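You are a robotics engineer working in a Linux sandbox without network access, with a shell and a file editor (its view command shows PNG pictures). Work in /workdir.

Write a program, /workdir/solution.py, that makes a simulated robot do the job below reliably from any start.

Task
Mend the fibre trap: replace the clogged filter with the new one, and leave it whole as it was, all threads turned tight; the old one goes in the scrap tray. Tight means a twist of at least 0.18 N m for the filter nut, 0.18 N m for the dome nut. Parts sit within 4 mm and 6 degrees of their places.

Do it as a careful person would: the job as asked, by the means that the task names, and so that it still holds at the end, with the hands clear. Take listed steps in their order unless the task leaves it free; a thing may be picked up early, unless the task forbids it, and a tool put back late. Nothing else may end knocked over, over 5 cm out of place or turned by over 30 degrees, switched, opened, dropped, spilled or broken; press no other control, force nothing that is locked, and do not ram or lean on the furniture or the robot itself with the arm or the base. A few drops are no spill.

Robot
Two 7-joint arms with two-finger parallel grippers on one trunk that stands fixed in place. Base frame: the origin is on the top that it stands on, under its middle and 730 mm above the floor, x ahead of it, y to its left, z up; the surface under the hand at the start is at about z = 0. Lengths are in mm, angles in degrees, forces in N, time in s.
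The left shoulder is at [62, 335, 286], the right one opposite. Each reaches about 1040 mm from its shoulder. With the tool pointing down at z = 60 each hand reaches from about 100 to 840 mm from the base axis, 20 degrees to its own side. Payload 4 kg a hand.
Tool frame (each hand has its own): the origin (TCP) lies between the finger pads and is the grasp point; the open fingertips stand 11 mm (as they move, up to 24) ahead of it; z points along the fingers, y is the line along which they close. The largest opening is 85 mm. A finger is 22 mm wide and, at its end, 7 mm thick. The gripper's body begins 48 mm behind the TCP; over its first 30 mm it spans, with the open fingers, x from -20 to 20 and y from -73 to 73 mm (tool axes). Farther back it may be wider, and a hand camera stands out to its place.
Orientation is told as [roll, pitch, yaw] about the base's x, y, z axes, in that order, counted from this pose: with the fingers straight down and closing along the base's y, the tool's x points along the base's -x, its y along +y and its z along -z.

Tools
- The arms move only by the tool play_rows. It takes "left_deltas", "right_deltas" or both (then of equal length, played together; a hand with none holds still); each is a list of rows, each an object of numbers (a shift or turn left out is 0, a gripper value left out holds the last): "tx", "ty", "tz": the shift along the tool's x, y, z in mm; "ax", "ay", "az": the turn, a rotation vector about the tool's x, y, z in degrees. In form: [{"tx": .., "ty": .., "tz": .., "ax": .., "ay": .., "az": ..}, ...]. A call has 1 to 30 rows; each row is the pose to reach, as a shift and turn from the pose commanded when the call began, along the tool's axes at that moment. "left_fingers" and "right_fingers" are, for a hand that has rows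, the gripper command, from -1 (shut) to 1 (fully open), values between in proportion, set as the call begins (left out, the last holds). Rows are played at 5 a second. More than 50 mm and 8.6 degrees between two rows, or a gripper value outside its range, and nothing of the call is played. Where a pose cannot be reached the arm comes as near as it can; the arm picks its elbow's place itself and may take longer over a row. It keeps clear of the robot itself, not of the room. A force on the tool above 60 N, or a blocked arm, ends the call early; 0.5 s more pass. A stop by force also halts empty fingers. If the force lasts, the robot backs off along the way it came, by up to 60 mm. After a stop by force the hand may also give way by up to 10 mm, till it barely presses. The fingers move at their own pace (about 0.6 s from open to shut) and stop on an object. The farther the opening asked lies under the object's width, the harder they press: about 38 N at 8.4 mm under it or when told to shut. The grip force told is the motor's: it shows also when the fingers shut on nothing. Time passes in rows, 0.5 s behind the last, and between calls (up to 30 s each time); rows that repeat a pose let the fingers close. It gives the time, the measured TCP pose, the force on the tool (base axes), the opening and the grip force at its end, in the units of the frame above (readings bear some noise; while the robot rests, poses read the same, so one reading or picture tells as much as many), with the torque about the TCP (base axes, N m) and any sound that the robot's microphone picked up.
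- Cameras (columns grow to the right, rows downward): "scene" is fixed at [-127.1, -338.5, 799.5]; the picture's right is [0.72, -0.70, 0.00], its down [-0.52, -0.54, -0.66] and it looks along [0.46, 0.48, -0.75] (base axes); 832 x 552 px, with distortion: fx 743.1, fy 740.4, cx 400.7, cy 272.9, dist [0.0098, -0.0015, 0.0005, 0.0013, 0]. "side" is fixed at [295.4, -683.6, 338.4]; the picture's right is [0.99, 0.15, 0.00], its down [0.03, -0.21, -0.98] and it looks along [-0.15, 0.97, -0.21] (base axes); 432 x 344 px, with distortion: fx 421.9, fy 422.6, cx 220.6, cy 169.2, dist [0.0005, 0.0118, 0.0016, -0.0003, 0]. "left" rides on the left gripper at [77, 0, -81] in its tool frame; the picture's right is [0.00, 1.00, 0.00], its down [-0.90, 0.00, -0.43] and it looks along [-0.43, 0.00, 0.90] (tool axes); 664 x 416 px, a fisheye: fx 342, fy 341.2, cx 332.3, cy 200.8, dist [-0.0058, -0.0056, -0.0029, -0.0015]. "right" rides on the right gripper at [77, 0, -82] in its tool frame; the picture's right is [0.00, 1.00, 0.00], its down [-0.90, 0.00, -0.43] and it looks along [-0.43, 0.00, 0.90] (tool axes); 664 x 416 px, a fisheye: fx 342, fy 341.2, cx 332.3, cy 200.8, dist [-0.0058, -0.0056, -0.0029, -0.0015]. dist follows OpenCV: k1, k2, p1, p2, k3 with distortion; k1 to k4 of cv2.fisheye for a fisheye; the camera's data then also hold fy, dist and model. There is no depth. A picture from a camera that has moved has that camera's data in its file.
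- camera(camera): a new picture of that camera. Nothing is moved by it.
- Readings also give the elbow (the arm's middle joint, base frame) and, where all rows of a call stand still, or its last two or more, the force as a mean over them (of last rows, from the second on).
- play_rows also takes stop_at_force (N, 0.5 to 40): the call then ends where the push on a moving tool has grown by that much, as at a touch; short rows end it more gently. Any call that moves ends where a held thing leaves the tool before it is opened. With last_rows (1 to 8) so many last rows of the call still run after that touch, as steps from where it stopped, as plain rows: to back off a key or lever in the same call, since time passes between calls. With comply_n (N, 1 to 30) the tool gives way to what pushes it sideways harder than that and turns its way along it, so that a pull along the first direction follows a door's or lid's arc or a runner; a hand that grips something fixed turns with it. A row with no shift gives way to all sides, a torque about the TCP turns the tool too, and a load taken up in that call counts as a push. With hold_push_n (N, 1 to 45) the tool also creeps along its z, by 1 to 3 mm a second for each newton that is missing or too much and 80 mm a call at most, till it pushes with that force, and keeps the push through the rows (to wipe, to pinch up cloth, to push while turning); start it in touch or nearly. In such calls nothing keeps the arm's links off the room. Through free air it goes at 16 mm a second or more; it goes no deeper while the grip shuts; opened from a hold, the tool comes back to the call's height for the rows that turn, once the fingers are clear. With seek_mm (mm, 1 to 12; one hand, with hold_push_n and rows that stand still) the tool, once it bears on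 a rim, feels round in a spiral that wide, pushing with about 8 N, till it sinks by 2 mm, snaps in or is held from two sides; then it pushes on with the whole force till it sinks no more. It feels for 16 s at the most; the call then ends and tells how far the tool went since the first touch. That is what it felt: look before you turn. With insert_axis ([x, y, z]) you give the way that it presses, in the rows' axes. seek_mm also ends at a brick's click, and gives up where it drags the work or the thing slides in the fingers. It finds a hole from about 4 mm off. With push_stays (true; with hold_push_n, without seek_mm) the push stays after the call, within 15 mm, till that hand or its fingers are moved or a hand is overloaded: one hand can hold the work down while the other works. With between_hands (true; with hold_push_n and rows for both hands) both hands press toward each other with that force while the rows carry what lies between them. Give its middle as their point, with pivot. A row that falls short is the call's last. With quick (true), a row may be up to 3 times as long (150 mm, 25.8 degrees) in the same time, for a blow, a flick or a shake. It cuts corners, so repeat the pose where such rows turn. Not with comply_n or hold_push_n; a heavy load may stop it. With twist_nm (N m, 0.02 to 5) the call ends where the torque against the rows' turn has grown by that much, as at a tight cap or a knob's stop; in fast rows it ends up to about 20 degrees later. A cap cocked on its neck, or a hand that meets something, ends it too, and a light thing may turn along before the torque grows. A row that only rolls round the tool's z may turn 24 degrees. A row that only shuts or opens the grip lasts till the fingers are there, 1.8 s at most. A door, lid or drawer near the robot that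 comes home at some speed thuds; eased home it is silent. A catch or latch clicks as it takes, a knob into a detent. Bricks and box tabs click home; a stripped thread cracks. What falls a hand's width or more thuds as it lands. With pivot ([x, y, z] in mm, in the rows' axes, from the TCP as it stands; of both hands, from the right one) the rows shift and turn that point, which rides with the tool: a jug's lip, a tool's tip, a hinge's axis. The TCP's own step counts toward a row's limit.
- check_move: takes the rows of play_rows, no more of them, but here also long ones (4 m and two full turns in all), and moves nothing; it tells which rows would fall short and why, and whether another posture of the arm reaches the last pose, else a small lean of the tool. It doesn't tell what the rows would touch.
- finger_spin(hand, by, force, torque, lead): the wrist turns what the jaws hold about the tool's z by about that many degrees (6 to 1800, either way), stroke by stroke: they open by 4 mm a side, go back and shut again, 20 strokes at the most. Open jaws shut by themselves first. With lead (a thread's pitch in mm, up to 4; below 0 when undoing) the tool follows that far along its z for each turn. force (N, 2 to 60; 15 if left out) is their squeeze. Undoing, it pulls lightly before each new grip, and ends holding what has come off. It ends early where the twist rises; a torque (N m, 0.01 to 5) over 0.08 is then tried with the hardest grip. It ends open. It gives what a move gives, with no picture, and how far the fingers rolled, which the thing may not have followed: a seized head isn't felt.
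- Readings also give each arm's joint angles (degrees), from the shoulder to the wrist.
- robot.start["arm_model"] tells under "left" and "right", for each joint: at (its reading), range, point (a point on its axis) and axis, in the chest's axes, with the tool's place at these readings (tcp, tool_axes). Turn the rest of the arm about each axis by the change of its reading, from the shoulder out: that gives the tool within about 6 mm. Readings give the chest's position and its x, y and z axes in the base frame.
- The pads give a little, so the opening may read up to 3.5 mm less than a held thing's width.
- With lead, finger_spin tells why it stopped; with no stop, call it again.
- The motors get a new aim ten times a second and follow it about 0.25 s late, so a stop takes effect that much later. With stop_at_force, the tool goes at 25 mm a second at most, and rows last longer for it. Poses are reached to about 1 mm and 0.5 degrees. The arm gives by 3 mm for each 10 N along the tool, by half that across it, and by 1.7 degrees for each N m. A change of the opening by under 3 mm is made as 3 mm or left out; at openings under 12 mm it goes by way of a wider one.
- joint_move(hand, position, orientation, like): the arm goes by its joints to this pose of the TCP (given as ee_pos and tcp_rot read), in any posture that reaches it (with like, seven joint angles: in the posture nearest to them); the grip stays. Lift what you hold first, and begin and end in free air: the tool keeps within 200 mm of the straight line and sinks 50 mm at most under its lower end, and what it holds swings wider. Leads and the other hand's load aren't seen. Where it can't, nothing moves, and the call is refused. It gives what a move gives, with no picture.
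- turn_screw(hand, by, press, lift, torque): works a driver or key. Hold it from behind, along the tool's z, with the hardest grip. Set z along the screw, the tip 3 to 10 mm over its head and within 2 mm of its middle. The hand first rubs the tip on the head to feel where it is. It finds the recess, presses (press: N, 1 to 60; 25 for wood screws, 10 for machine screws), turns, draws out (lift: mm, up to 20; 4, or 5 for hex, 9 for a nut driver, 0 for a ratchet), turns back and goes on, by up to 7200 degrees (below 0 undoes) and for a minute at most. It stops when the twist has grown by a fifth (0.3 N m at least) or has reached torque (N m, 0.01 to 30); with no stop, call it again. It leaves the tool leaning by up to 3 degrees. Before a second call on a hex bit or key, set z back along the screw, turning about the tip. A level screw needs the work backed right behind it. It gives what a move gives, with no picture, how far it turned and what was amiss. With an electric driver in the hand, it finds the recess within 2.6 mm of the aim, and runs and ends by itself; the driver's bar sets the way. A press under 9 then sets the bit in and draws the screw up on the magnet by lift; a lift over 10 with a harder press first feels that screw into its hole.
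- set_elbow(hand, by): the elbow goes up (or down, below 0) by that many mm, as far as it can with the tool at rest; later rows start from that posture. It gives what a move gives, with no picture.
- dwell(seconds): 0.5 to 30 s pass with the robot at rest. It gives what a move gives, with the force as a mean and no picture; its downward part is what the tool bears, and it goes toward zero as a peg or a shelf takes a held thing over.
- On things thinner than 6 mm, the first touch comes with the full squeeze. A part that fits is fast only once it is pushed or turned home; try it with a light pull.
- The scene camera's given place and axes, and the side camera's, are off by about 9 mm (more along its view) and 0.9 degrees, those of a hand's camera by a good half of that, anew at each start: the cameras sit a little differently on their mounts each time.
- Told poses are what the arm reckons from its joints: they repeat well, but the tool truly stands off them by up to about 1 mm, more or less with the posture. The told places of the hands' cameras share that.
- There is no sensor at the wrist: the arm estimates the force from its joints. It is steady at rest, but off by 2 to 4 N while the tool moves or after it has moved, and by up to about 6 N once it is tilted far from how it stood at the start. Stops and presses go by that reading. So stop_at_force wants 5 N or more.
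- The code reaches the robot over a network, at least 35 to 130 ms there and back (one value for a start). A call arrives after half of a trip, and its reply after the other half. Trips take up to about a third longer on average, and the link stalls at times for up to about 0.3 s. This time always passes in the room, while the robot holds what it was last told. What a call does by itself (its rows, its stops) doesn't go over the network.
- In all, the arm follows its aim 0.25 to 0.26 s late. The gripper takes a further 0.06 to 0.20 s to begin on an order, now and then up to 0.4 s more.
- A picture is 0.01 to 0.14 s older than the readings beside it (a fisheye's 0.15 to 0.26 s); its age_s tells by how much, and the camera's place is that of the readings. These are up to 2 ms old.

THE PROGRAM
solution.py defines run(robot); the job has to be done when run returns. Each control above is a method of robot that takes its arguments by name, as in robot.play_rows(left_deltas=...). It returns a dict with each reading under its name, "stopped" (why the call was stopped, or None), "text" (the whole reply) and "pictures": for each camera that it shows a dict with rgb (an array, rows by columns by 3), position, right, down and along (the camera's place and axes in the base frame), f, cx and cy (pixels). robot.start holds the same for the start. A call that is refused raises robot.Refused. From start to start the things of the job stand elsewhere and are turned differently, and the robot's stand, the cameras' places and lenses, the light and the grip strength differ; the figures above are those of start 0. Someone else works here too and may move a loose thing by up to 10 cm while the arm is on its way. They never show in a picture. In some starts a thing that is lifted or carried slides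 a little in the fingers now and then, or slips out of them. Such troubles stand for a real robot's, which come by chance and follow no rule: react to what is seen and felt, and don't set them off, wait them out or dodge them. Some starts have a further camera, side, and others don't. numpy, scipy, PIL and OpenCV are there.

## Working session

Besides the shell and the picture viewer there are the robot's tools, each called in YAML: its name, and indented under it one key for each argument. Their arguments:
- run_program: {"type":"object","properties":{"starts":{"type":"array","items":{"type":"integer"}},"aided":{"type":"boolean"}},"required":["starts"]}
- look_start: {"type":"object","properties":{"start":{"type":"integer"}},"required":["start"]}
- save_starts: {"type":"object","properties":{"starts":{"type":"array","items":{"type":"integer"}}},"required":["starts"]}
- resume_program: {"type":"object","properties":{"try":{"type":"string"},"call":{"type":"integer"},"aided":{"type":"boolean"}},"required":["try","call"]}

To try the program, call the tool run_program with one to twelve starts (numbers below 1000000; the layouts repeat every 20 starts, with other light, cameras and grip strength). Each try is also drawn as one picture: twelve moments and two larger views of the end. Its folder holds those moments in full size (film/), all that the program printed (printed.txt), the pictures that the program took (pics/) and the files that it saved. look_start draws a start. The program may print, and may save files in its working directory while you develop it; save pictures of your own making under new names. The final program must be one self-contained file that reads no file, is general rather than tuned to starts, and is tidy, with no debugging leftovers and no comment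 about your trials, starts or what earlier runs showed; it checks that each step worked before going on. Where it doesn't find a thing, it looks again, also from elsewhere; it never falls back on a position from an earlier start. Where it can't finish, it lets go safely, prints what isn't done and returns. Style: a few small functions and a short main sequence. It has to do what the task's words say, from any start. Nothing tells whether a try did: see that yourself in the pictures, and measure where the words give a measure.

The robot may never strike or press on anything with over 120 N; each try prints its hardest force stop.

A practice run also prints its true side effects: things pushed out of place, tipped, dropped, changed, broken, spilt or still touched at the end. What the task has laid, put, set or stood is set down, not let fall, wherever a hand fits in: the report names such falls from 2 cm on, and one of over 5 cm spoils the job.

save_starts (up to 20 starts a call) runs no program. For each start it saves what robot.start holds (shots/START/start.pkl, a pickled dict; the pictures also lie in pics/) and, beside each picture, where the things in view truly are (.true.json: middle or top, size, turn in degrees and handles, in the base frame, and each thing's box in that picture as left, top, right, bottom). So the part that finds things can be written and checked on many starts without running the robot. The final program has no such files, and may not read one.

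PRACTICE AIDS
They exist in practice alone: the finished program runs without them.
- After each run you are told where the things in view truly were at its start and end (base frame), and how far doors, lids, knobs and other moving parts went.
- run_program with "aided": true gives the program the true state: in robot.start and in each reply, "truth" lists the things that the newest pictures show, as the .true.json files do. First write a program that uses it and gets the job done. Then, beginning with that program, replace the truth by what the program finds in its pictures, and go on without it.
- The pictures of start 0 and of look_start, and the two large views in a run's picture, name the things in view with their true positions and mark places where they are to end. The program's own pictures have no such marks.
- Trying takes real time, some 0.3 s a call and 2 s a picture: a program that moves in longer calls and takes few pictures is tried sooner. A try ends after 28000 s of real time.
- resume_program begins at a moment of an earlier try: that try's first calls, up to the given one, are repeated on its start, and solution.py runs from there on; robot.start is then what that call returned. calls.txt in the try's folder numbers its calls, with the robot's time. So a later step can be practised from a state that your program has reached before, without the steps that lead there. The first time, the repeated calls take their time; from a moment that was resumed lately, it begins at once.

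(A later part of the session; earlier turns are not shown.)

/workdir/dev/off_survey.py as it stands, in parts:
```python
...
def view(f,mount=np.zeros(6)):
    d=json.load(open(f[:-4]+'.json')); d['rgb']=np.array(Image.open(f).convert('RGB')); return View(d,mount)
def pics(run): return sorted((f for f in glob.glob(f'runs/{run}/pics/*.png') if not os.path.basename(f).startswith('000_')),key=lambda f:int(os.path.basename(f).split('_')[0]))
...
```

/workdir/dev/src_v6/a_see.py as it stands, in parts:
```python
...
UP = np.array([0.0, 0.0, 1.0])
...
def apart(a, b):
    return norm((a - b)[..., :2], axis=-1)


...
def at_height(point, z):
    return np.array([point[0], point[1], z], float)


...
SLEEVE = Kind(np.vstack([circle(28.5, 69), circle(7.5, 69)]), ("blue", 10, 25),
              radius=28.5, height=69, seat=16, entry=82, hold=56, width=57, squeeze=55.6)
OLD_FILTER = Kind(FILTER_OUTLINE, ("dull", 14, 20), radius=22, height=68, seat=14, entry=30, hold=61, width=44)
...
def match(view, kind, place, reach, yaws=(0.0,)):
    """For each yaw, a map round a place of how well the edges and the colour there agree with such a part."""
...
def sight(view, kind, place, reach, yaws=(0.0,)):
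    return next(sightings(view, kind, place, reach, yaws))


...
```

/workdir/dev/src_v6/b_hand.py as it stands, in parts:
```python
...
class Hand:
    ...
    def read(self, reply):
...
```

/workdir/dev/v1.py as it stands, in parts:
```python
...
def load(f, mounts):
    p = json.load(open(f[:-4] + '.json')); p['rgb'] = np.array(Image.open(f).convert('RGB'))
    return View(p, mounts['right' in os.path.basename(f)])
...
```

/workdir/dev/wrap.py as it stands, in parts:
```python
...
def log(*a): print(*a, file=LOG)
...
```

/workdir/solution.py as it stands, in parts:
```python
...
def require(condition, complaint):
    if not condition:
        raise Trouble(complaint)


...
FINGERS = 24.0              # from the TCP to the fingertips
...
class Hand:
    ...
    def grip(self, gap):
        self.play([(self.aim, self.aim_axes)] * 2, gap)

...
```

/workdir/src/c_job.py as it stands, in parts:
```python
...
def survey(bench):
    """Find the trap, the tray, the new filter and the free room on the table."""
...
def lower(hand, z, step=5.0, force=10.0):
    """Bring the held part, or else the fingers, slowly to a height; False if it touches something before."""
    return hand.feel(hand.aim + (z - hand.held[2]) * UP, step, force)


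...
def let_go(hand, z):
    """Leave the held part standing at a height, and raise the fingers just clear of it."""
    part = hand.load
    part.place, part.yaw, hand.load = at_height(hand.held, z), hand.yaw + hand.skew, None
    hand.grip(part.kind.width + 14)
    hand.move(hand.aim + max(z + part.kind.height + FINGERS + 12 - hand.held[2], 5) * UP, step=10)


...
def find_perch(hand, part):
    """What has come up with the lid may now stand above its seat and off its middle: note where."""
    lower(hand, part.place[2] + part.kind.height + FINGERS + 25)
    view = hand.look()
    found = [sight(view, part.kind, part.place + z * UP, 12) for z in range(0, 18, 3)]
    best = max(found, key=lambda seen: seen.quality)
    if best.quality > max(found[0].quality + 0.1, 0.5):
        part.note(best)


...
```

```bash
cd /workdir && grep -n -E "see|truth (foam|clog)|>>|!!|load|==" runs/059_start214/log.txt | cut -c1-190 | head -110
```

```text
2:      truth foam sleeve [232.0, 30.0, 61.0] yaw -87.0 tilt 0 [26.0, 95.0]
16:   see HEM sleeve_stays r 4 [234.84  27.79  16.  ] yaw -90.1 q 0.51 d [-0.97 -2.84  0.  ] err [  2.84  -2.21 -10.  ] tyaw -87.0 tilt 0
17:   see HEM sleeve_stays r 12 [230.14  27.56  16.  ] yaw -90.1 q 0.91 d [-5.67 -3.06  0.  ] err [ -1.86  -2.44 -10.  ] tyaw -87.0 tilt 0
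18:>> lift right lid @3
21:   load lid hang [-1.54 -0.51 29.5 ] skew 0.00 share 0.57 gap 24.1 err [-0.71  0.01  1.8 ] tyaw -90.0 tilt 1
22:>> set_down . right @6
33:      truth clogged filter [230.0, 30.0, 58.0] yaw -90.0 tilt 0 [24.0, 92.0]
34:   see TRAY watch r 8 [321.76 285.53   0.  ] yaw -68.6 q 0.00 d [ 0. -8.  0.] err [-2.24 -8.47  0.  ] tyaw -69.0 tilt 0
35:   see TRAY locate r 115 [258.15 222.16   0.  ] yaw -147.3 q 0.00 d [-63.61 -71.37  -0.  ] err [-65.85 -71.84   0.  ] tyaw -69.0 tilt 0
36:   see TRAY locate r 115 [259.84 201.58   0.  ] yaw -55.5 q 0.00 d [-61.91 -91.95  -0.  ] err [-64.16 -92.42   0.  ] tyaw -69.0 tilt 0
38:   see DOME_NUT watch r 8 [290. 182.   0.] yaw 0.0 q 0.00 d [ 0. -8.  0.] err [ 0. -8.  0.] tyaw -23.0 tilt 0
39:   see DOME_NUT locate r 115 [235.68 128.97   0.  ] yaw -0.0 q 0.26 d [-54.32 -61.03   0.  ] err [-54.32 -61.03   0.  ] tyaw -23.0 tilt 0
40:   see DOME_NUT locate r 115 [270.27  79.79  -0.  ] yaw 0.0 q 0.19 d [ -19.73 -110.21   -0.  ] err [ -19.73 -110.21   -0.  ] tyaw -23.0 tilt 0
42:   see FILTER_NUT watch r 8 [ 128.75 -110.62    0.  ] yaw -0.0 q 0.71 d [-0.25 -0.62  0.  ] err [-0.25 -0.62  0.  ] tyaw -96.0 tilt 0
45:   load lid hang [-1.27 -0.18 29.5 ] skew 0.00 share 0.57 gap 24.1 err [-1.24  0.31  1.  ] tyaw -150.0 tilt 1
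69:   see LID confirm r 8 [ 88.9  149.83   0.  ] yaw 0.0 q 0.64 d [-0.87 -0.17  0.  ] err [-2.1  -0.17  0.  ] tyaw -150.0 tilt 0
70:== STEP remove sleeve @545
71:>> remove . sleeve @30
78:   see SLEEVE find_perch r 12 [230.36  20.63  16.  ] yaw 0.0 q 0.36 d [ -5.46 -10.     0.  ] err [ -1.64  -9.37 -10.  ] tyaw -87.0 tilt 0
79:   see SLEEVE find_perch r 12 [232.5   23.93  19.  ] yaw 0.0 q 0.37 d [-3.31 -6.7   0.  ] err [ 0.5  -6.07 -7.  ] tyaw -87.0 tilt 0
80:   see SLEEVE find_perch r 12 [229.95  27.81  22.  ] yaw 0.0 q 0.47 d [-5.87 -2.82  0.  ] err [-2.05 -2.19 -4.  ] tyaw -87.0 tilt 0
81:   see SLEEVE find_perch r 12 [230.38  29.16  25.  ] yaw 0.0 q 0.56 d [-5.44 -1.47  0.  ] err [-1.62 -0.84 -1.  ] tyaw -87.0 tilt 0
82:   see SLEEVE find_perch r 12 [230.96  31.63  28.  ] yaw 0.0 q 0.63 d [-4.86  1.   -0.  ] err [-1.04  1.63  2.  ] tyaw -87.0 tilt 0
83:   see SLEEVE find_perch r 12 [230.92  33.91  31.  ] yaw 0.0 q 0.50 d [-4.9   3.28 -0.  ] err [-1.08  3.91  5.  ] tyaw -87.0 tilt 0
84:>> straddle right sleeve @37
88:   see SLEEVE confirm r 8 [230.58  31.84  28.  ] yaw 0.0 q 0.65 d [-0.38  0.21 -0.  ] err [-1.42  1.84  2.  ] tyaw -87.0 tilt 0
102:      truth foam sleeve [231.0, 30.0, 61.0] yaw -87.0 tilt 1 [26.0, 96.0]
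103:>> lift right sleeve @54
105:      truth foam sleeve [231.0, 30.0, 80.0] yaw -87.0 tilt 1 [45.0, 115.0]
107:      truth foam sleeve [230.0, 30.0, 100.0] yaw -87.0 tilt 1 [65.0, 135.0]
108:      truth clogged filter [229.0, 30.0, 58.0] yaw -91.0 tilt 1 [23.0, 92.0]
110:      truth foam sleeve [230.0, 30.0, 119.0] yaw -87.0 tilt 1 [84.0, 154.0]
112:      truth foam sleeve [230.0, 29.0, 125.0] yaw -87.0 tilt 1 [90.0, 160.0]
113:      truth clogged filter [229.0, 29.0, 58.0] yaw -91.0 tilt 1 [23.0, 92.0]
115:   load sleeve hang [-1.45  0.28 56.87] skew 0.00 share 0.51 gap 57.1 err [0.58 0.75 1.43] tyaw -87.0 tilt 1
116:>> set_down . right @60
118:      truth foam sleeve [230.0, 30.0, 192.0] yaw -87.0 tilt 1 [157.0, 227.0]
120:      truth foam sleeve [237.0, 28.0, 191.0] yaw -87.0 tilt 1 [157.0, 226.0]
122:      truth foam sleeve [235.0, 30.0, 191.0] yaw 167.0 tilt 1 [156.0, 226.0]
124:      truth foam sleeve [190.0, 220.0, 191.0] yaw 167.0 tilt 1 [156.0, 226.0]
128:   see TRAY watch r 8 [320.28 293.6    0.  ] yaw -69.0 q 0.41 d [-1.48  0.07  0.  ] err [-3.72 -0.4   0.  ] tyaw -69.0 tilt 0
129:   see DOME_NUT watch r 8 [289.24 189.94   0.  ] yaw -0.0 q 0.73 d [-0.76 -0.06  0.  ] err [-0.76 -0.06  0.  ] tyaw -23.0 tilt 0
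130:   see LID watch r 8 [ 89.09 149.26   0.  ] yaw 0.0 q 0.67 d [ 0.19 -0.57  0.  ] err [-1.91 -0.74  0.  ] tyaw -150.0 tilt 0
133:   load sleeve hang [-1.54  0.59 57.66] skew 0.00 share 0.67 gap 57.1 err [-1.25 -0.12  1.13] tyaw 167.0 tilt 1
136:      truth foam sleeve [191.0, 220.0, 191.0] yaw 167.0 tilt 1 [156.0, 226.0]
138:      truth foam sleeve [191.0, 220.0, 93.0] yaw 167.0 tilt 1 [58.0, 128.0]
140:      truth foam sleeve [190.0, 220.0, 54.0] yaw 167.0 tilt 1 [19.0, 90.0]
142:      truth foam sleeve [191.0, 220.0, 35.0] yaw 167.0 tilt 0 [0.0, 70.0]
146:   see SLEEVE confirm r 8 [189.62 220.35   0.  ] yaw -0.0 q 0.90 d [-0.41  0.07  0.  ] err [-1.38  0.35  0.  ] tyaw 167.0 tilt 0
147:== STEP scrap clogged filter @594
148:>> scrap . clogged filter @79
149:>> approach . scrap tray [left right] @79
161:   see TRAY watch r 8 [323.92 294.66  -0.  ] yaw -69.2 q 0.93 d [ 2.17  1.13 -0.  ] err [-0.08  0.66 -0.  ] tyaw -69.0 tilt 0
162:   see DOME_NUT watch r 8 [290.16 190.26   0.  ] yaw -0.0 q 0.85 d [0.16 0.26 0.  ] err [0.16 0.26 0.  ] tyaw -23.0 tilt 0
163:   see LID watch r 8 [ 88.8  150.16   0.  ] yaw 0.0 q 0.50 d [-0.1   0.34 -0.  ] err [-2.2   0.16  0.  ] tyaw -150.0 tilt 0
164:   see SLEEVE watch r 8 [190.66 220.6    0.  ] yaw 0.0 q 0.88 d [ 1.04  0.25 -0.  ] err [-0.34  0.6   0.  ] tyaw 167.0 tilt 0
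167:   see TRAY locate r 115 [323.99 294.7   -0.  ] yaw -69.2 q 0.92 d [ 2.23  1.17 -0.  ] err [-0.01  0.7  -0.  ] tyaw -69.0 tilt 0
168:   see TRAY locate r 115 [342.18 301.53  -0.  ] yaw -69.3 q 0.64 d [20.43  8.   -0.  ] err [18.18  7.53 -0.  ] tyaw -69.0 tilt 0
176:   see OLD_FILTER find_perch r 12 [227.06  34.99  14.  ] yaw -0.0 q 0.51 d [-9.99  4.73  0.  ] err [-1.94  5.99 -9.  ] tyaw -91.0 tilt 1
177:   see OLD_FILTER find_perch r 12 [227.45  33.74  17.  ] yaw -0.0 q 0.55 d [-9.6   3.48  0.  ] err [-1.55  4.74 -6.  ] tyaw -91.0 tilt 1
178:   see OLD_FILTER find_perch r 12 [228.13  32.    20.  ] yaw 0.0 q 0.62 d [-8.91  1.74  0.  ] err [-0.87  3.   -3.  ] tyaw -91.0 tilt 1
179:   see OLD_FILTER find_perch r 12 [228.37  30.15  23.  ] yaw -0.0 q 0.65 d [-8.67 -0.11  0.  ] err [-0.63  1.15  0.  ] tyaw -91.0 tilt 1
180:   see OLD_FILTER find_perch r 12 [228.78  27.72  26.  ] yaw 0.0 q 0.62 d [-8.26 -2.54  0.  ] err [-0.22 -1.28  3.  ] tyaw -91.0 tilt 1
181:   see OLD_FILTER find_perch r 12 [228.09  25.53  29.  ] yaw -0.0 q 0.51 d [-8.95 -4.73 -0.  ] err [-0.91 -3.47  6.  ] tyaw -91.0 tilt 1
182:>> straddle left clogged filter @99
186:   see OLD_FILTER confirm r 8 [228.43  30.27  23.  ] yaw 0.0 q 0.69 d [ 0.05  0.11 -0.  ] err [-0.57  1.27  0.  ] tyaw -91.0 tilt 1
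191:>> lift left clogged filter @107
193:      truth clogged filter [229.0, 29.0, 75.0] yaw -91.0 tilt 1 [41.0, 110.0]
194:      truth clogged filter [229.0, 30.0, 75.0] yaw -91.0 tilt 1 [40.0, 109.0]
196:   see OLD_FILTER carries r 8 [228.4   30.64  40.2 ] yaw -0.0 q 0.70 d [0.17 0.37 0.  ] err [-0.6   0.64  0.2 ] tyaw -91.0 tilt 1
197:   load clogged filter hang [-0.34  0.2  60.4 ] skew 0.00 share 0.69 gap 43.9 err [-0.6   0.64  0.2 ] tyaw -91.0 tilt 1
198:>> set_down . left scrap tray @110
200:      truth clogged filter [228.0, 30.0, 190.0] yaw -91.0 tilt 1 [156.0, 224.0]
202:      truth clogged filter [237.0, 29.0, 189.0] yaw -91.0 tilt 1 [154.0, 223.0]
204:      truth clogged filter [237.0, 30.0, 189.0] yaw -1.0 tilt 1 [155.0, 224.0]
206:      truth clogged filter [347.0, 294.0, 190.0] yaw -1.0 tilt 1 [155.0, 224.0]
208:      truth clogged filter [346.0, 294.0, 189.0] yaw -1.0 tilt 1 [155.0, 223.0]
211:   see TRAY watch r 8 [323.72 294.05  -0.  ] yaw -68.9 q 0.61 d [-0.27 -0.65 -0.  ] err [-0.28  0.05 -0.  ] tyaw -69.0 tilt 0
212:   see DOME_NUT watch r 8 [290.12 189.46  -0.  ] yaw -0.0 q 0.84 d [ 0.12 -0.54 -0.  ] err [ 0.12 -0.54 -0.  ] tyaw -23.0 tilt 0
213:   see LID watch r 8 [ 84.13 144.82   0.  ] yaw 0.0 q 0.16 d [-4.77 -5.01  0.  ] err [-6.87 -5.18  0.  ] tyaw -150.0 tilt 0
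214:   see LID locate r 115 [165.93 184.83   0.  ] yaw -0.0 q 0.27 d [77.03 35.01 -0.  ] err [74.93 34.83  0.  ] tyaw -150.0 tilt 0
215:   see LID locate r 115 [187.92 103.97   0.  ] yaw -0.0 q 0.24 d [ 99.02 -45.85   0.  ] err [ 96.92 -46.03   0.  ] tyaw -150.0 tilt 0
217:   see SLEEVE watch r 8 [190.39 226.97   0.  ] yaw 0.0 q 0.01 d [ 0.77  6.62 -0.  ] err [-0.61  6.97  0.  ] tyaw 167.0 tilt 0
218:   see SLEEVE locate r 115 [202.58 295.05   0.  ] yaw 0.0 q 0.08 d [12.96 74.7   0.  ] err [11.58 75.05  0.  ] tyaw 167.0 tilt 0
219:   see SLEEVE locate r 115 [190.32 282.08   0.  ] yaw -0.0 q 0.05 d [ 0.7  61.73  0.  ] err [-0.68 62.08  0.  ] tyaw 167.0 tilt 0
223:   see OLD_FILTER carries r 8 [344.77 294.29 154.1 ] yaw 0.0 q 0.80 d [-0.09  0.2  -0.  ] err [-1.23  0.29 -0.9 ] tyaw -1.0 tilt 1
224:   load clogged filter hang [-0.42 -0.   60.4 ] skew 0.00 share 0.72 gap 43.9 err [-1.23  0.29 -0.9 ] tyaw -1.0 tilt 1
226:      truth clogged filter [345.0, 295.0, 189.0] yaw -1.0 tilt 1 [155.0, 223.0]
228:      truth clogged filter [346.0, 296.0, 189.0] yaw -1.0 tilt 1 [154.0, 223.0]
232:      truth clogged filter [346.0, 296.0, 189.0] yaw 0.0 tilt 1 [154.0, 223.0]
234:      truth clogged filter [346.0, 294.0, 188.0] yaw -1.0 tilt 1 [154.0, 223.0]
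236:      truth clogged filter [346.0, 295.0, 188.0] yaw -1.0 tilt 1 [154.0, 223.0]
238:      truth clogged filter [347.0, 295.0, 189.0] yaw -1.0 tilt 1 [155.0, 224.0]
240:      truth clogged filter [346.0, 295.0, 92.0] yaw -1.0 tilt 1 [58.0, 126.0]
242:      truth clogged filter [347.0, 294.0, 59.0] yaw -1.0 tilt 1 [24.0, 93.0]
245:      truth clogged filter [346.0, 294.0, 38.0] yaw -1.0 tilt 1 [4.0, 73.0]
247:      truth clogged filter [346.0, 294.0, 38.0] yaw -1.0 tilt 0 [4.0, 72.0]
250:   see OLD_FILTER confirm r 8 [346.17 295.01   4.  ] yaw -0.0 q 0.86 d [ 0.6   0.72 -0.  ] err [ 0.17  1.01 -0.  ] tyaw -1.0 tilt 0
251:== STEP refit new filter @650
252:>> refit . new filter @135
253:>> approach . new filter [left right] [0 -20 20] @135
263:   see NEW_FILTER watch r 8 [ 161.96 -261.38   -0.  ] yaw -0.0 q 0.82 d [ 0.82  0.02 -0.  ] err [-0.04 -0.38 -0.  ] tyaw -92.0 tilt 0
264:   see DOME_NUT watch r 8 [  98.7  -149.21   -0.  ] yaw -0.0 q 0.84 d [-0.3   0.79 -0.  ] err [-0.3   0.79 -0.  ] tyaw 44.0 tilt 0
265:   see DOME watch r 8 [ 264.84 -190.77   -0.  ] yaw 59.7 q 0.25 d [ 3.84 -0.77 -0.  ] err [ 3.84 -0.77 -0.  ] tyaw -30.0 tilt 0
266:   see DOME locate r 115 [ 261.36 -190.28   -0.  ] yaw -29.9 q 0.47 d [ 0.36 -0.28 -0.  ] err [ 0.36 -0.28 -0.  ] tyaw -30.0 tilt 0
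267:   see DOME locate r 115 [ 305.13 -288.18    0.  ] yaw 24.3 q 0.27 d [ 44.13 -98.18   0.  ] err [ 44.13 -98.18   0.  ] tyaw -30.0 tilt 0
269:   see FILTER_NUT watch r 8 [ 129.86 -110.09    0.  ] yaw -0.0 q 0.80 d [ 0.86 -0.09  0.  ] err [ 0.86 -0.09  0.  ] tyaw -96.0 tilt 0
272:   see NEW_FILTER locate r 115 [ 161.97 -261.37   -0.  ] yaw -0.0 q 0.84 d [ 0.83  0.03 -0.  ] err [-0.03 -0.37 -0.  ] tyaw -92.0 tilt 0
273:   see NEW_FILTER locate r 115 [ 105.64 -174.61   -0.  ] yaw 0.0 q 0.35 d [-55.5   86.79  -0.  ] err [-56.36  86.39  -0.  ] tyaw -92.0 tilt 0
276:>> straddle left new filter @145
```

```bash
cd /workdir && cat > dev/t_perch.py <<'E'
exec(open('dev/off_survey.py').read().split("if __name__")[0])
import re
def do(run):
    st=pickle.load(open(f'runs/{run}/survey.pkl','rb')); P=pics(run); n=-1; step=None; out=[]; side=None; done=set()
    for l in open(f'runs/{run}/log.txt'):
        if re.match(r'#\d+ camera',l): n+=1; side=int('right' in l)
        if l.startswith('== STEP'): step=l
        for name,kind,s in (('SLEEVE',SLEEVE,'remove sleeve'),('OLD_FILTER',OLD_FILTER,'scrap')):
            if f'see {name} confirm' in l and s in step and name not in done:
                done.add(name); v=view(P[n],st['mounts'][side]); seat=at_height(st['marks'][side][2],kind.seat)
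                f=[sight(v,kind,seat+z*UP,12) for z in range(0,18,3)]
                out.append((name,run,[round(x.quality,2) for x in f],round(float(apart(f[0].place,seat)),1)))
    return out
runs=[os.path.basename(r) for r in sorted(glob.glob('runs/04[58]_start*')+glob.glob('runs/050_start*')) if os.path.exists(r+'/survey.pkl')]
with Pool(4) as p: R=[x for o in p.map(do,runs) for x in o]
for name in ('SLEEVE','OLD_FILTER'):
    q=np.array([r[2] for r in R if r[0]==name]); print(name,len(q),'mean',q.mean(0).round(2),'min0',q[:,0].min(),'excess',np.sort(q.max(1)-q[:,0])[-8:].round(2),'arg',np.bincount(q.argmax(1)))
E
python3 dev/t_perch.py
```

```text
SLEEVE 36 mean [0.73 0.63 0.5  0.41 0.36 0.31] min0 0.69 excess [0. 0. 0. 0. 0. 0. 0. 0.] arg [36]
OLD_FILTER 36 mean [0.69 0.57 0.49 0.42 0.35 0.31] min0 0.57 excess [0. 0. 0. 0. 0. 0. 0. 0.] arg [36]
```

```bash
cd /workdir && sed -i 's/if best.quality > max(found\[0\].quality + 0.1, 0.5):/if best.quality > max(found[0].quality, 0.5):/' src/c_job.py && grep -n -A9 "^def find_perch" src/c_job.py && awk 'length>120' src/*.py; dev/build.sh && cp solution.py dev/final_v7.py && mkdir -p dev/src_v7 && cp src/*.py dev/src_v7/ && python3 -m pyflakes solution.py 2>/dev/null; diff dev/final_v6.py solution.py
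```

```text
556:def find_perch(hand, part):
557-    """What has come up with the lid may now stand above its seat and off its middle: note where."""
558-    lower(hand, part.place[2] + part.kind.height + FINGERS + 25)
559-    view = hand.look()
560-    found = [sight(view, part.kind, part.place + z * UP, 12) for z in range(0, 18, 3)]
561-    best = max(found, key=lambda seen: seen.quality)
562-    if best.quality > max(found[0].quality, 0.5):
563-        part.note(best)
564-
565-
1170 solution.py
539a540
>         self.shunned = []           # spots where something was in the way
560,562d560
<     def block(self, place):
<         self.open_table = np.minimum(self.open_table, apart(self.centre + grid(TABLE), place) - 20)
< 
568c566
<         return np.array(list(product(np.arange(70, 391, 10), np.arange(-270, 271, 10), [0.0])))
---
>         return np.array(list(product(np.arange(70, self.centre[0] + 75, 10), np.arange(-270, 271, 10), [0.0])))
650a649
>     dislike = 0.3 * (aside / (aside.max() + 1)) ** 2 + sum(2 * (apart(places, spot) < 30) for spot in bench.shunned)
657c656
<                 + 0.3 * (aside / (aside.max() + 1)) ** 2 + 0.1 * (hand is not bench.hand) + abs(lean) / 10)
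---
>                 + dislike + 0.1 * (hand is not bench.hand) + abs(lean) / 10)
877c876
<         bench.block(place)
---
>         bench.shunned.append(place)
1023c1022
<     """Raise the lid by so much, and see whether the sleeve is still on its seat."""
---
>     """Raise the lid by so much, and see whether the sleeve stays down; a raised hem seems to lie farther back."""
1025,1027c1024,1026
<     seat = at_height(hand.marks[2], SLEEVE.seat)
<     seen = sight(hand.look(), HEM, seat, 4, [hand.yaw])
<     return seen.quality > 0.5 and apart(seen.place, seat) < tolerance
---
>     view, seat = hand.look(), at_height(hand.marks[2], SLEEVE.seat)
>     found = [seen for reach in (4, 12) for seen in sightings(view, HEM, seat, reach, [hand.yaw]) if seen.quality > 0.6]
>     return bool(found) and (found[0].place - seat) @ along(hand.yaw) < tolerance
1036c1035,1045
<     require(sleeve_stays(hand, 37, 3.5), "the sleeve clings to the lid")
---
>     require(sleeve_stays(hand, 37, 6.5), "the sleeve clings to the lid")
> 
> 
> def find_perch(hand, part):
>     """What has come up with the lid may now stand above its seat and off its middle: note where."""
>     lower(hand, part.place[2] + part.kind.height + FINGERS + 25)
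>     view = hand.look()
>     found = [sight(view, part.kind, part.place + z * UP, 12) for z in range(0, 18, 3)]
>     best = max(found, key=lambda seen: seen.quality)
>     if best.quality > max(found[0].quality, 0.5):
>         part.note(best)
1042a1052,1053
>     if part.kind in (SLEEVE, OLD_FILTER):
>         find_perch(hand, part)
```

```bash
cd /workdir && python3 - <<'E'
s=open('src/c_job.py').read()
a='''    lower(hand, part.place[2] + part.kind.height + FINGERS + 25)
'''
assert s.count(a)==1
s=s.replace(a,'''    hand.grip(part.kind.width + 14)
    require(lower(hand, part.place[2] + part.kind.height + FINGERS + 25), "something is in the hand's way")
''')
open('src/c_job.py','w').write(s)
E
awk 'length>120' src/*.py; dev/build.sh && cp solution.py dev/final_v7.py && cp src/*.py dev/src_v7/
```

```text
1171 solution.py
```

run_program:
  starts: [229,234,220,221,222,223,224,225,226,227,228,230]

```text
start 229: the program ran to its end; ended at 2660 s after 1271 calls; force stops 0; side effects: none; picture: runs/060_start229/film.png
truly, at the start (base frame, mm): new filter middle [164.0, -124.0, 34.0], turned -65.0 degrees; foam sleeve middle [237.0, 30.0, 51.0], turned -90.0 degrees; filter lid middle [237.0, 30.0, 92.0], turned -90.0 degrees; trap dome middle [237.0, 30.0, 106.0], turned -90.0 degrees; filter nut middle [237.0, 30.0, 105.0], turned -90.0 degrees; dome nut middle [237.0, 118.0, 63.0], turned -90.0 degrees; dome nut middle [237.0, -58.0, 63.0], turned -90.0 degrees; scrap tray top [184.0, 235.0, 4.0], turned -91.0 degrees; fibre trap leaflet middle [477.0, 70.0, 133.0], turned -78.0 degrees; scrap tray middle [184.0, 235.0, 15.0], turned -91.0 degrees
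truly, at the end (base frame, mm): new filter middle [238.0, 30.0, 48.0], turned -5.0 degrees; foam sleeve middle [238.0, 30.0, 51.0], turned -90.0 degrees; filter lid middle [237.0, 30.0, 91.0], turned -46.0 degrees; trap dome middle [238.0, 29.0, 106.0], turned -90.0 degrees; filter nut middle [237.0, 30.0, 105.0], turned -130.0 degrees; dome nut middle [237.0, 118.0, 63.0], turned -32.0 degrees; dome nut middle [237.0, -58.0, 63.0], turned -84.0 degrees; clogged filter middle [194.0, 229.0, 38.0], turned 164.0 degrees; scrap tray top [184.0, 235.0, 4.0], turned -91.0 degrees
The trap is mended.

start 234: the program ran to its end; ended at 2668 s after 1257 calls; force stops 0; side effects: none; picture: runs/060_start234/film.png
truly, at the start (base frame, mm): new filter middle [161.0, -261.0, 34.0], turned -92.0 degrees; foam sleeve middle [237.0, 30.0, 51.0], turned -90.0 degrees; filter lid middle [237.0, 30.0, 92.0], turned -90.0 degrees; trap dome middle [237.0, 30.0, 106.0], turned -90.0 degrees; filter nut middle [237.0, 30.0, 105.0], turned -90.0 degrees; dome nut middle [237.0, 118.0, 63.0], turned -90.0 degrees; dome nut middle [237.0, -58.0, 63.0], turned -90.0 degrees; scrap tray top [325.0, 294.0, 4.0], turned -69.0 degrees; fibre trap leaflet middle [493.0, -34.0, 133.0], turned -91.0 degrees; clamp bar middle [247.0, -327.0, 21.0], turned 0.0 degrees; clamp bar middle [247.0, -375.0, 21.0], turned 0.0 degrees; scrap tray middle [325.0, 294.0, 15.0], turned -69.0 degrees; strip holder middle [247.0, -393.0, 9.0], turned -90.0 degrees; heating strip middle [247.0, -420.0, 19.0], turned 0.0 degrees; insulating bar middle [247.0, -462.0, 25.0], turned 0.0 degrees
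truly, at the end (base frame, mm): new filter middle [238.0, 30.0, 48.0], turned -19.0 degrees; foam sleeve middle [238.0, 30.0, 51.0], turned -91.0 degrees; filter lid middle [237.0, 30.0, 91.0], turned -90.0 degrees; trap dome middle [238.0, 29.0, 106.0], turned -90.0 degrees; filter nut middle [237.0, 30.0, 105.0], turned -142.0 degrees; dome nut middle [237.0, 118.0, 63.0], turned -27.0 degrees; dome nut middle [237.0, -58.0, 63.0], turned -26.0 degrees; clogged filter middle [341.0, 295.0, 38.0], turned 2.0 degrees; scrap tray top [325.0, 294.0, 4.0], turned -69.0 degrees
The trap is mended.

start 220: the program ran to its end; ended at 2459 s after 1203 calls; force stops 0; side effects: none; picture: runs/060_start220/film.png
truly, at the start (base frame, mm): new filter middle [295.0, -162.0, 34.0], turned 53.0 degrees; foam sleeve middle [237.0, 30.0, 51.0], turned -90.0 degrees; filter lid middle [237.0, 30.0, 92.0], turned -90.0 degrees; trap dome middle [237.0, 30.0, 106.0], turned -90.0 degrees; filter nut middle [237.0, 30.0, 105.0], turned -90.0 degrees; dome nut middle [237.0, 118.0, 63.0], turned -90.0 degrees; dome nut middle [237.0, -58.0, 63.0], turned -90.0 degrees; scrap tray top [336.0, 334.0, 4.0], turned -105.0 degrees; fibre trap leaflet middle [483.0, -1.0, 133.0], turned -90.0 degrees; scrap tray middle [336.0, 334.0, 15.0], turned -105.0 degrees; clamp bar middle [247.0, -327.0, 21.0], turned 0.0 degrees; clamp bar middle [247.0, -375.0, 21.0], turned 0.0 degrees
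truly, at the end (base frame, mm): new filter middle [237.0, 30.0, 48.0], turned 8.0 degrees; foam sleeve middle [237.0, 30.0, 51.0], turned -91.0 degrees; filter lid middle [237.0, 30.0, 91.0], turned -90.0 degrees; trap dome middle [238.0, 30.0, 106.0], turned -90.0 degrees; filter nut middle [237.0, 30.0, 105.0], turned -129.0 degrees; dome nut middle [237.0, 118.0, 63.0], turned -14.0 degrees; dome nut middle [237.0, -58.0, 63.0], turned -42.0 degrees; clogged filter middle [354.0, 338.0, 38.0], turned 1.0 degrees; scrap tray top [336.0, 334.0, 4.0], turned -105.0 degrees
remove: the right dome nut is not where it should be
The trap is mended.

start 221: the program ran to its end; ended at 2477 s after 1216 calls; force stops 0; side effects: none; picture: runs/060_start221/film.png
truly, at the start (base frame, mm): new filter middle [223.0, -208.0, 34.0], turned -86.0 degrees; foam sleeve middle [237.0, -20.0, 51.0], turned -90.0 degrees; filter lid middle [237.0, -20.0, 92.0], turned -90.0 degrees; trap dome middle [237.0, -20.0, 106.0], turned -90.0 degrees; filter nut middle [237.0, -20.0, 105.0], turned -90.0 degrees; dome nut middle [237.0, 68.0, 63.0], turned -90.0 degrees; dome nut middle [237.0, -108.0, 63.0], turned -90.0 degrees; scrap tray top [364.0, 250.0, 4.0], turned -75.0 degrees; fibre trap leaflet middle [484.0, -125.0, 133.0], turned -96.0 degrees; scrap tray middle [364.0, 250.0, 15.0], turned -75.0 degrees; clamp bar middle [247.0, -377.0, 21.0], turned 0.0 degrees; clamp bar middle [247.0, -425.0, 21.0], turned 0.0 degrees; heating strip middle [247.0, -470.0, 19.0], turned 0.0 degrees; strip holder middle [247.0, -443.0, 9.0], turned -90.0 degrees; insulating bar middle [247.0, -512.0, 25.0], turned 0.0 degrees
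truly, at the end (base frame, mm): foam sleeve middle [237.0, -22.0, 51.0], turned -92.0 degrees; filter lid middle [237.0, -20.0, 91.0], turned -105.0 degrees; trap dome middle [237.0, -19.0, 106.0], turned -90.0 degrees; filter nut middle [237.0, -20.0, 105.0], turned -125.0 degrees; dome nut middle [237.0, 68.0, 63.0], turned -40.0 degrees; dome nut middle [237.0, -108.0, 63.0], turned -43.0 degrees; clogged filter middle [372.0, 251.0, 38.0], turned -36.0 degrees; scrap tray top [364.0, 250.0, 4.0], turned -75.0 degrees
The trap is mended.

start 222: the program ran to its end; ended at 2512 s after 1253 calls; force stops 0; side effects: none; picture: runs/060_start222/film.png
truly, at the start (base frame, mm): new filter middle [111.0, -106.0, 34.0], turned -25.0 degrees; foam sleeve middle [237.0, 30.0, 51.0], turned -90.0 degrees; filter lid middle [237.0, 30.0, 92.0], turned -90.0 degrees; trap dome middle [237.0, 30.0, 106.0], turned -90.0 degrees; filter nut middle [237.0, 30.0, 105.0], turned -90.0 degrees; dome nut middle [237.0, 118.0, 63.0], turned -90.0 degrees; dome nut middle [237.0, -58.0, 63.0], turned -90.0 degrees; scrap tray top [240.0, 245.0, 4.0], turned -125.0 degrees; fibre trap leaflet middle [528.0, 110.0, 133.0], turned -90.0 degrees; scrap tray middle [240.0, 245.0, 15.0], turned -125.0 degrees; clamp bar middle [247.0, -327.0, 21.0], turned 0.0 degrees; clamp bar middle [247.0, -375.0, 21.0], turned 0.0 degrees; strip holder middle [247.0, -393.0, 9.0], turned -90.0 degrees
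truly, at the end (base frame, mm): new filter middle [237.0, 29.0, 48.0], turned -68.0 degrees; foam sleeve middle [237.0, 29.0, 51.0], turned -89.0 degrees; filter lid middle [237.0, 30.0, 91.0], turned -90.0 degrees; trap dome middle [237.0, 30.0, 106.0], turned -90.0 degrees; filter nut middle [237.0, 30.0, 105.0], turned -125.0 degrees; dome nut middle [237.0, 118.0, 63.0], turned -14.0 degrees; dome nut middle [237.0, -58.0, 63.0], turned -26.0 degrees; clogged filter middle [244.0, 243.0, 38.0], turned -105.0 degrees; scrap tray top [240.0, 245.0, 4.0], turned -125.0 degrees
The trap is mended.

start 223: the program ran to its end; ended at 2634 s after 1332 calls; force stops 0; side effects: none; picture: runs/060_start223/film.png
truly, at the start (base frame, mm): new filter middle [129.0, -193.0, 34.0], turned -176.0 degrees; foam sleeve middle [287.0, -70.0, 51.0], turned -90.0 degrees; filter lid middle [287.0, -70.0, 92.0], turned -90.0 degrees; trap dome middle [287.0, -70.0, 106.0], turned -90.0 degrees; filter nut middle [287.0, -70.0, 105.0], turned -90.0 degrees; dome nut middle [287.0, 18.0, 63.0], turned -90.0 degrees; dome nut middle [287.0, -158.0, 63.0], turned -90.0 degrees; scrap tray top [274.0, 129.0, 4.0], turned -102.0 degrees; fibre trap leaflet middle [489.0, -67.0, 133.0], turned -97.0 degrees; clamp bar middle [297.0, -427.0, 21.0], turned 0.0 degrees; clamp bar middle [297.0, -475.0, 21.0], turned 0.0 degrees; scrap tray middle [274.0, 129.0, 15.0], turned -102.0 degrees; heating strip middle [297.0, -520.0, 19.0], turned 0.0 degrees; strip holder middle [297.0, -493.0, 9.0], turned -90.0 degrees; insulating bar middle [297.0, -562.0, 25.0], turned 0.0 degrees; strip cover middle [412.0, -735.0, 56.0], turned -90.0 degrees
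truly, at the end (base frame, mm): new filter middle [287.0, -71.0, 48.0], turned 50.0 degrees; foam sleeve middle [287.0, -71.0, 51.0], turned -149.0 degrees; filter lid middle [287.0, -70.0, 91.0], turned -114.0 degrees; trap dome middle [287.0, -70.0, 106.0], turned -90.0 degrees; filter nut middle [287.0, -70.0, 105.0], turned 111.0 degrees; dome nut middle [287.0, 18.0, 63.0], turned -2.0 degrees; dome nut middle [287.0, -158.0, 63.0], turned -40.0 degrees; clogged filter middle [277.0, 134.0, 38.0], turned -104.0 degrees; scrap tray top [274.0, 129.0, 4.0], turned -102.0 degrees
remove: it slipped out of the fingers
refit: the sleeve is not where it should be
The trap is mended.

start 224: the program ran to its end; ended at 2671 s after 1249 calls; force stops 0; side effects: none; picture: runs/060_start224/film.png
truly, at the start (base frame, mm): new filter middle [97.0, -179.0, 34.0], turned -102.0 degrees; foam sleeve middle [237.0, -20.0, 51.0], turned -90.0 degrees; filter lid middle [237.0, -20.0, 92.0], turned -90.0 degrees; trap dome middle [237.0, -20.0, 106.0], turned -90.0 degrees; filter nut middle [237.0, -20.0, 105.0], turned -90.0 degrees; dome nut middle [237.0, 68.0, 63.0], turned -90.0 degrees; dome nut middle [237.0, -108.0, 63.0], turned -90.0 degrees; scrap tray top [265.0, 233.0, 4.0], turned -92.0 degrees; fibre trap leaflet middle [481.0, -76.0, 133.0], turned -98.0 degrees; scrap tray middle [265.0, 233.0, 15.0], turned -92.0 degrees; clamp bar middle [247.0, -377.0, 21.0], turned 0.0 degrees; clamp bar middle [247.0, -425.0, 21.0], turned 0.0 degrees; strip holder middle [247.0, -443.0, 9.0], turned -90.0 degrees; heating strip middle [247.0, -470.0, 19.0], turned 0.0 degrees
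truly, at the end (base frame, mm): new filter middle [237.0, -21.0, 48.0], turned 123.0 degrees; foam sleeve middle [237.0, -20.0, 51.0], turned -91.0 degrees; filter lid middle [237.0, -19.0, 91.0], turned -91.0 degrees; trap dome middle [237.0, -21.0, 106.0], turned -90.0 degrees; filter nut middle [237.0, -20.0, 105.0], turned 128.0 degrees; dome nut middle [237.0, 68.0, 63.0], turned -20.0 degrees; dome nut middle [237.0, -108.0, 63.0], turned -30.0 degrees; clogged filter middle [265.0, 230.0, 38.0], turned -119.0 degrees; scrap tray top [265.0, 233.0, 4.0], turned -92.0 degrees
remove: the lid is not where it should be
The trap is mended.

start 225: the program ran to its end; ended at 2543 s after 1241 calls; force stops 0; side effects: none; picture: runs/060_start225/film.png
truly, at the start (base frame, mm): new filter middle [198.0, -135.0, 34.0], turned -175.0 degrees; foam sleeve middle [237.0, 30.0, 51.0], turned -90.0 degrees; filter lid middle [237.0, 30.0, 92.0], turned -90.0 degrees; trap dome middle [237.0, 30.0, 106.0], turned -90.0 degrees; filter nut middle [237.0, 30.0, 105.0], turned -90.0 degrees; dome nut middle [237.0, 118.0, 63.0], turned -90.0 degrees; dome nut middle [237.0, -58.0, 63.0], turned -90.0 degrees; scrap tray top [343.0, 339.0, 4.0], turned -86.0 degrees; fibre trap leaflet middle [479.0, 2.0, 133.0], turned -88.0 degrees; scrap tray middle [343.0, 339.0, 15.0], turned -86.0 degrees; clamp bar middle [247.0, -327.0, 21.0], turned 0.0 degrees; clamp bar middle [247.0, -375.0, 21.0], turned 0.0 degrees; strip holder middle [247.0, -393.0, 9.0], turned -90.0 degrees
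truly, at the end (base frame, mm): new filter middle [237.0, 31.0, 48.0], turned 80.0 degrees; foam sleeve middle [237.0, 32.0, 51.0], turned -89.0 degrees; filter lid middle [237.0, 31.0, 91.0], turned -91.0 degrees; trap dome middle [237.0, 29.0, 106.0], turned -90.0 degrees; filter nut middle [237.0, 30.0, 105.0], turned 157.0 degrees; dome nut middle [237.0, 118.0, 63.0], turned -35.0 degrees; dome nut middle [237.0, -58.0, 63.0], turned 77.0 degrees; clogged filter middle [355.0, 344.0, 38.0], turned 0.0 degrees; scrap tray top [343.0, 339.0, 4.0], turned -86.0 degrees
The trap is mended.

start 226: the program ran to its end; ended at 2593 s after 1283 calls; force stops 0; side effects: none; picture: runs/060_start226/film.png
truly, at the start (base frame, mm): new filter middle [62.0, -156.0, 34.0], turned -102.0 degrees; foam sleeve middle [237.0, -70.0, 51.0], turned -90.0 degrees; filter lid middle [237.0, -70.0, 92.0], turned -90.0 degrees; trap dome middle [237.0, -70.0, 106.0], turned -90.0 degrees; filter nut middle [237.0, -70.0, 105.0], turned -90.0 degrees; dome nut middle [237.0, 18.0, 63.0], turned -90.0 degrees; dome nut middle [237.0, -158.0, 63.0], turned -90.0 degrees; scrap tray top [322.0, 246.0, 4.0], turned -67.0 degrees; fibre trap leaflet middle [510.0, -71.0, 133.0], turned -89.0 degrees; scrap tray middle [322.0, 246.0, 15.0], turned -67.0 degrees; clamp bar middle [247.0, -427.0, 21.0], turned 0.0 degrees; clamp bar middle [247.0, -475.0, 21.0], turned 0.0 degrees; heating strip middle [247.0, -520.0, 19.0], turned 0.0 degrees; strip holder middle [247.0, -493.0, 9.0], turned -90.0 degrees; insulating bar middle [247.0, -562.0, 25.0], turned 0.0 degrees; strip cover middle [362.0, -735.0, 56.0], turned -90.0 degrees
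truly, at the end (base frame, mm): foam sleeve middle [236.0, -69.0, 51.0], turned -105.0 degrees; filter lid middle [237.0, -70.0, 91.0], turned -114.0 degrees; trap dome middle [237.0, -69.0, 106.0], turned -90.0 degrees; filter nut middle [237.0, -70.0, 105.0], turned -16.0 degrees; dome nut middle [237.0, 18.0, 63.0], turned 83.0 degrees; dome nut middle [237.0, -158.0, 63.0], turned -26.0 degrees; clogged filter middle [317.0, 241.0, 38.0], turned -120.0 degrees; scrap tray top [322.0, 246.0, 4.0], turned -67.0 degrees
remove: it slipped out of the fingers
The trap is mended.

start 227: the program ran to its end; ended at 2703 s after 1292 calls; force stops 0; side effects: none; picture: runs/060_start227/film.png
truly, at the start (base frame, mm): new filter middle [223.0, -278.0, 34.0], turned -16.0 degrees; foam sleeve middle [237.0, -20.0, 51.0], turned -90.0 degrees; filter lid middle [237.0, -20.0, 92.0], turned -90.0 degrees; trap dome middle [237.0, -20.0, 106.0], turned -90.0 degrees; filter nut middle [237.0, -20.0, 105.0], turned -90.0 degrees; dome nut middle [237.0, 68.0, 63.0], turned -90.0 degrees; dome nut middle [237.0, -108.0, 63.0], turned -90.0 degrees; scrap tray top [374.0, 275.0, 4.0], turned -125.0 degrees; fibre trap leaflet middle [494.0, -84.0, 133.0], turned -99.0 degrees; scrap tray middle [374.0, 275.0, 15.0], turned -125.0 degrees; clamp bar middle [247.0, -377.0, 21.0], turned 0.0 degrees; clamp bar middle [247.0, -425.0, 21.0], turned 0.0 degrees; strip holder middle [247.0, -443.0, 9.0], turned -90.0 degrees
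truly, at the end (base frame, mm): new filter middle [237.0, -21.0, 48.0], turned -165.0 degrees; foam sleeve middle [237.0, -21.0, 51.0], turned -85.0 degrees; filter lid middle [237.0, -20.0, 91.0], turned 47.0 degrees; trap dome middle [237.0, -19.0, 106.0], turned -90.0 degrees; filter nut middle [237.0, -20.0, 105.0], turned -114.0 degrees; dome nut middle [237.0, 68.0, 63.0], turned -8.0 degrees; dome nut middle [237.0, -108.0, 63.0], turned -104.0 degrees; clogged filter middle [381.0, 275.0, 38.0], turned -14.0 degrees; scrap tray top [374.0, 275.0, 4.0], turned -125.0 degrees
refit: the lid is not where it should be
The trap is mended.

start 228: the program ran to its end; ended at 2612 s after 1284 calls; force stops 0; side effects: none; picture: runs/060_start228/film.png
truly, at the start (base frame, mm): new filter middle [74.0, -227.0, 34.0], turned -127.0 degrees; foam sleeve middle [287.0, -70.0, 51.0], turned -90.0 degrees; filter lid middle [287.0, -70.0, 92.0], turned -90.0 degrees; trap dome middle [287.0, -70.0, 106.0], turned -90.0 degrees; filter nut middle [287.0, -70.0, 105.0], turned -90.0 degrees; dome nut middle [287.0, 18.0, 63.0], turned -90.0 degrees; dome nut middle [287.0, -158.0, 63.0], turned -90.0 degrees; scrap tray top [296.0, 233.0, 4.0], turned -86.0 degrees; clamp bar middle [297.0, -427.0, 21.0], turned 0.0 degrees; fibre trap leaflet middle [551.0, -107.0, 133.0], turned -92.0 degrees; clamp bar middle [297.0, -475.0, 21.0], turned 0.0 degrees; scrap tray middle [296.0, 233.0, 15.0], turned -86.0 degrees; strip holder middle [297.0, -493.0, 9.0], turned -90.0 degrees; heating strip middle [297.0, -520.0, 19.0], turned 0.0 degrees; insulating bar middle [297.0, -562.0, 25.0], turned 0.0 degrees
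truly, at the end (base frame, mm): new filter middle [287.0, -71.0, 48.0], turned 102.0 degrees; foam sleeve middle [287.0, -70.0, 51.0], turned -75.0 degrees; filter lid middle [287.0, -69.0, 91.0], turned -91.0 degrees; trap dome middle [287.0, -70.0, 106.0], turned -90.0 degrees; filter nut middle [287.0, -70.0, 105.0], turned 72.0 degrees; dome nut middle [287.0, 18.0, 63.0], turned -40.0 degrees; dome nut middle [287.0, -158.0, 63.0], turned -20.0 degrees
remove: it slipped out of the fingers
The trap is mended.

start 230: the program ran to its end; ended at 2550 s after 1232 calls; force stops 0; side effects: none; picture: runs/060_start230/film.png
truly, at the start (base frame, mm): new filter middle [260.0, -243.0, 34.0], turned 106.0 degrees; foam sleeve middle [237.0, -70.0, 51.0], turned -90.0 degrees; filter lid middle [237.0, -70.0, 92.0], turned -90.0 degrees; trap dome middle [237.0, -70.0, 106.0], turned -90.0 degrees; filter nut middle [237.0, -70.0, 105.0], turned -90.0 degrees; dome nut middle [237.0, 18.0, 63.0], turned -90.0 degrees; dome nut middle [237.0, -158.0, 63.0], turned -90.0 degrees; scrap tray top [412.0, 206.0, 4.0], turned -117.0 degrees; fibre trap leaflet middle [456.0, -146.0, 133.0], turned -99.0 degrees; scrap tray middle [412.0, 206.0, 15.0], turned -117.0 degrees; clamp bar middle [247.0, -427.0, 21.0], turned 0.0 degrees
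truly, at the end (base frame, mm): new filter middle [238.0, -70.0, 48.0], turned 107.0 degrees; foam sleeve middle [237.0, -70.0, 51.0], turned -90.0 degrees; filter lid middle [238.0, -70.0, 91.0], turned -90.0 degrees; trap dome middle [238.0, -70.0, 106.0], turned -90.0 degrees; filter nut middle [237.0, -70.0, 105.0], turned -120.0 degrees; dome nut middle [237.0, 18.0, 63.0], turned -32.0 degrees; dome nut middle [237.0, -158.0, 63.0], turned -21.0 degrees; clogged filter middle [414.0, 210.0, 38.0], turned -15.0 degrees; scrap tray top [412.0, 206.0, 4.0], turned -117.0 degrees
The trap is mended.
```

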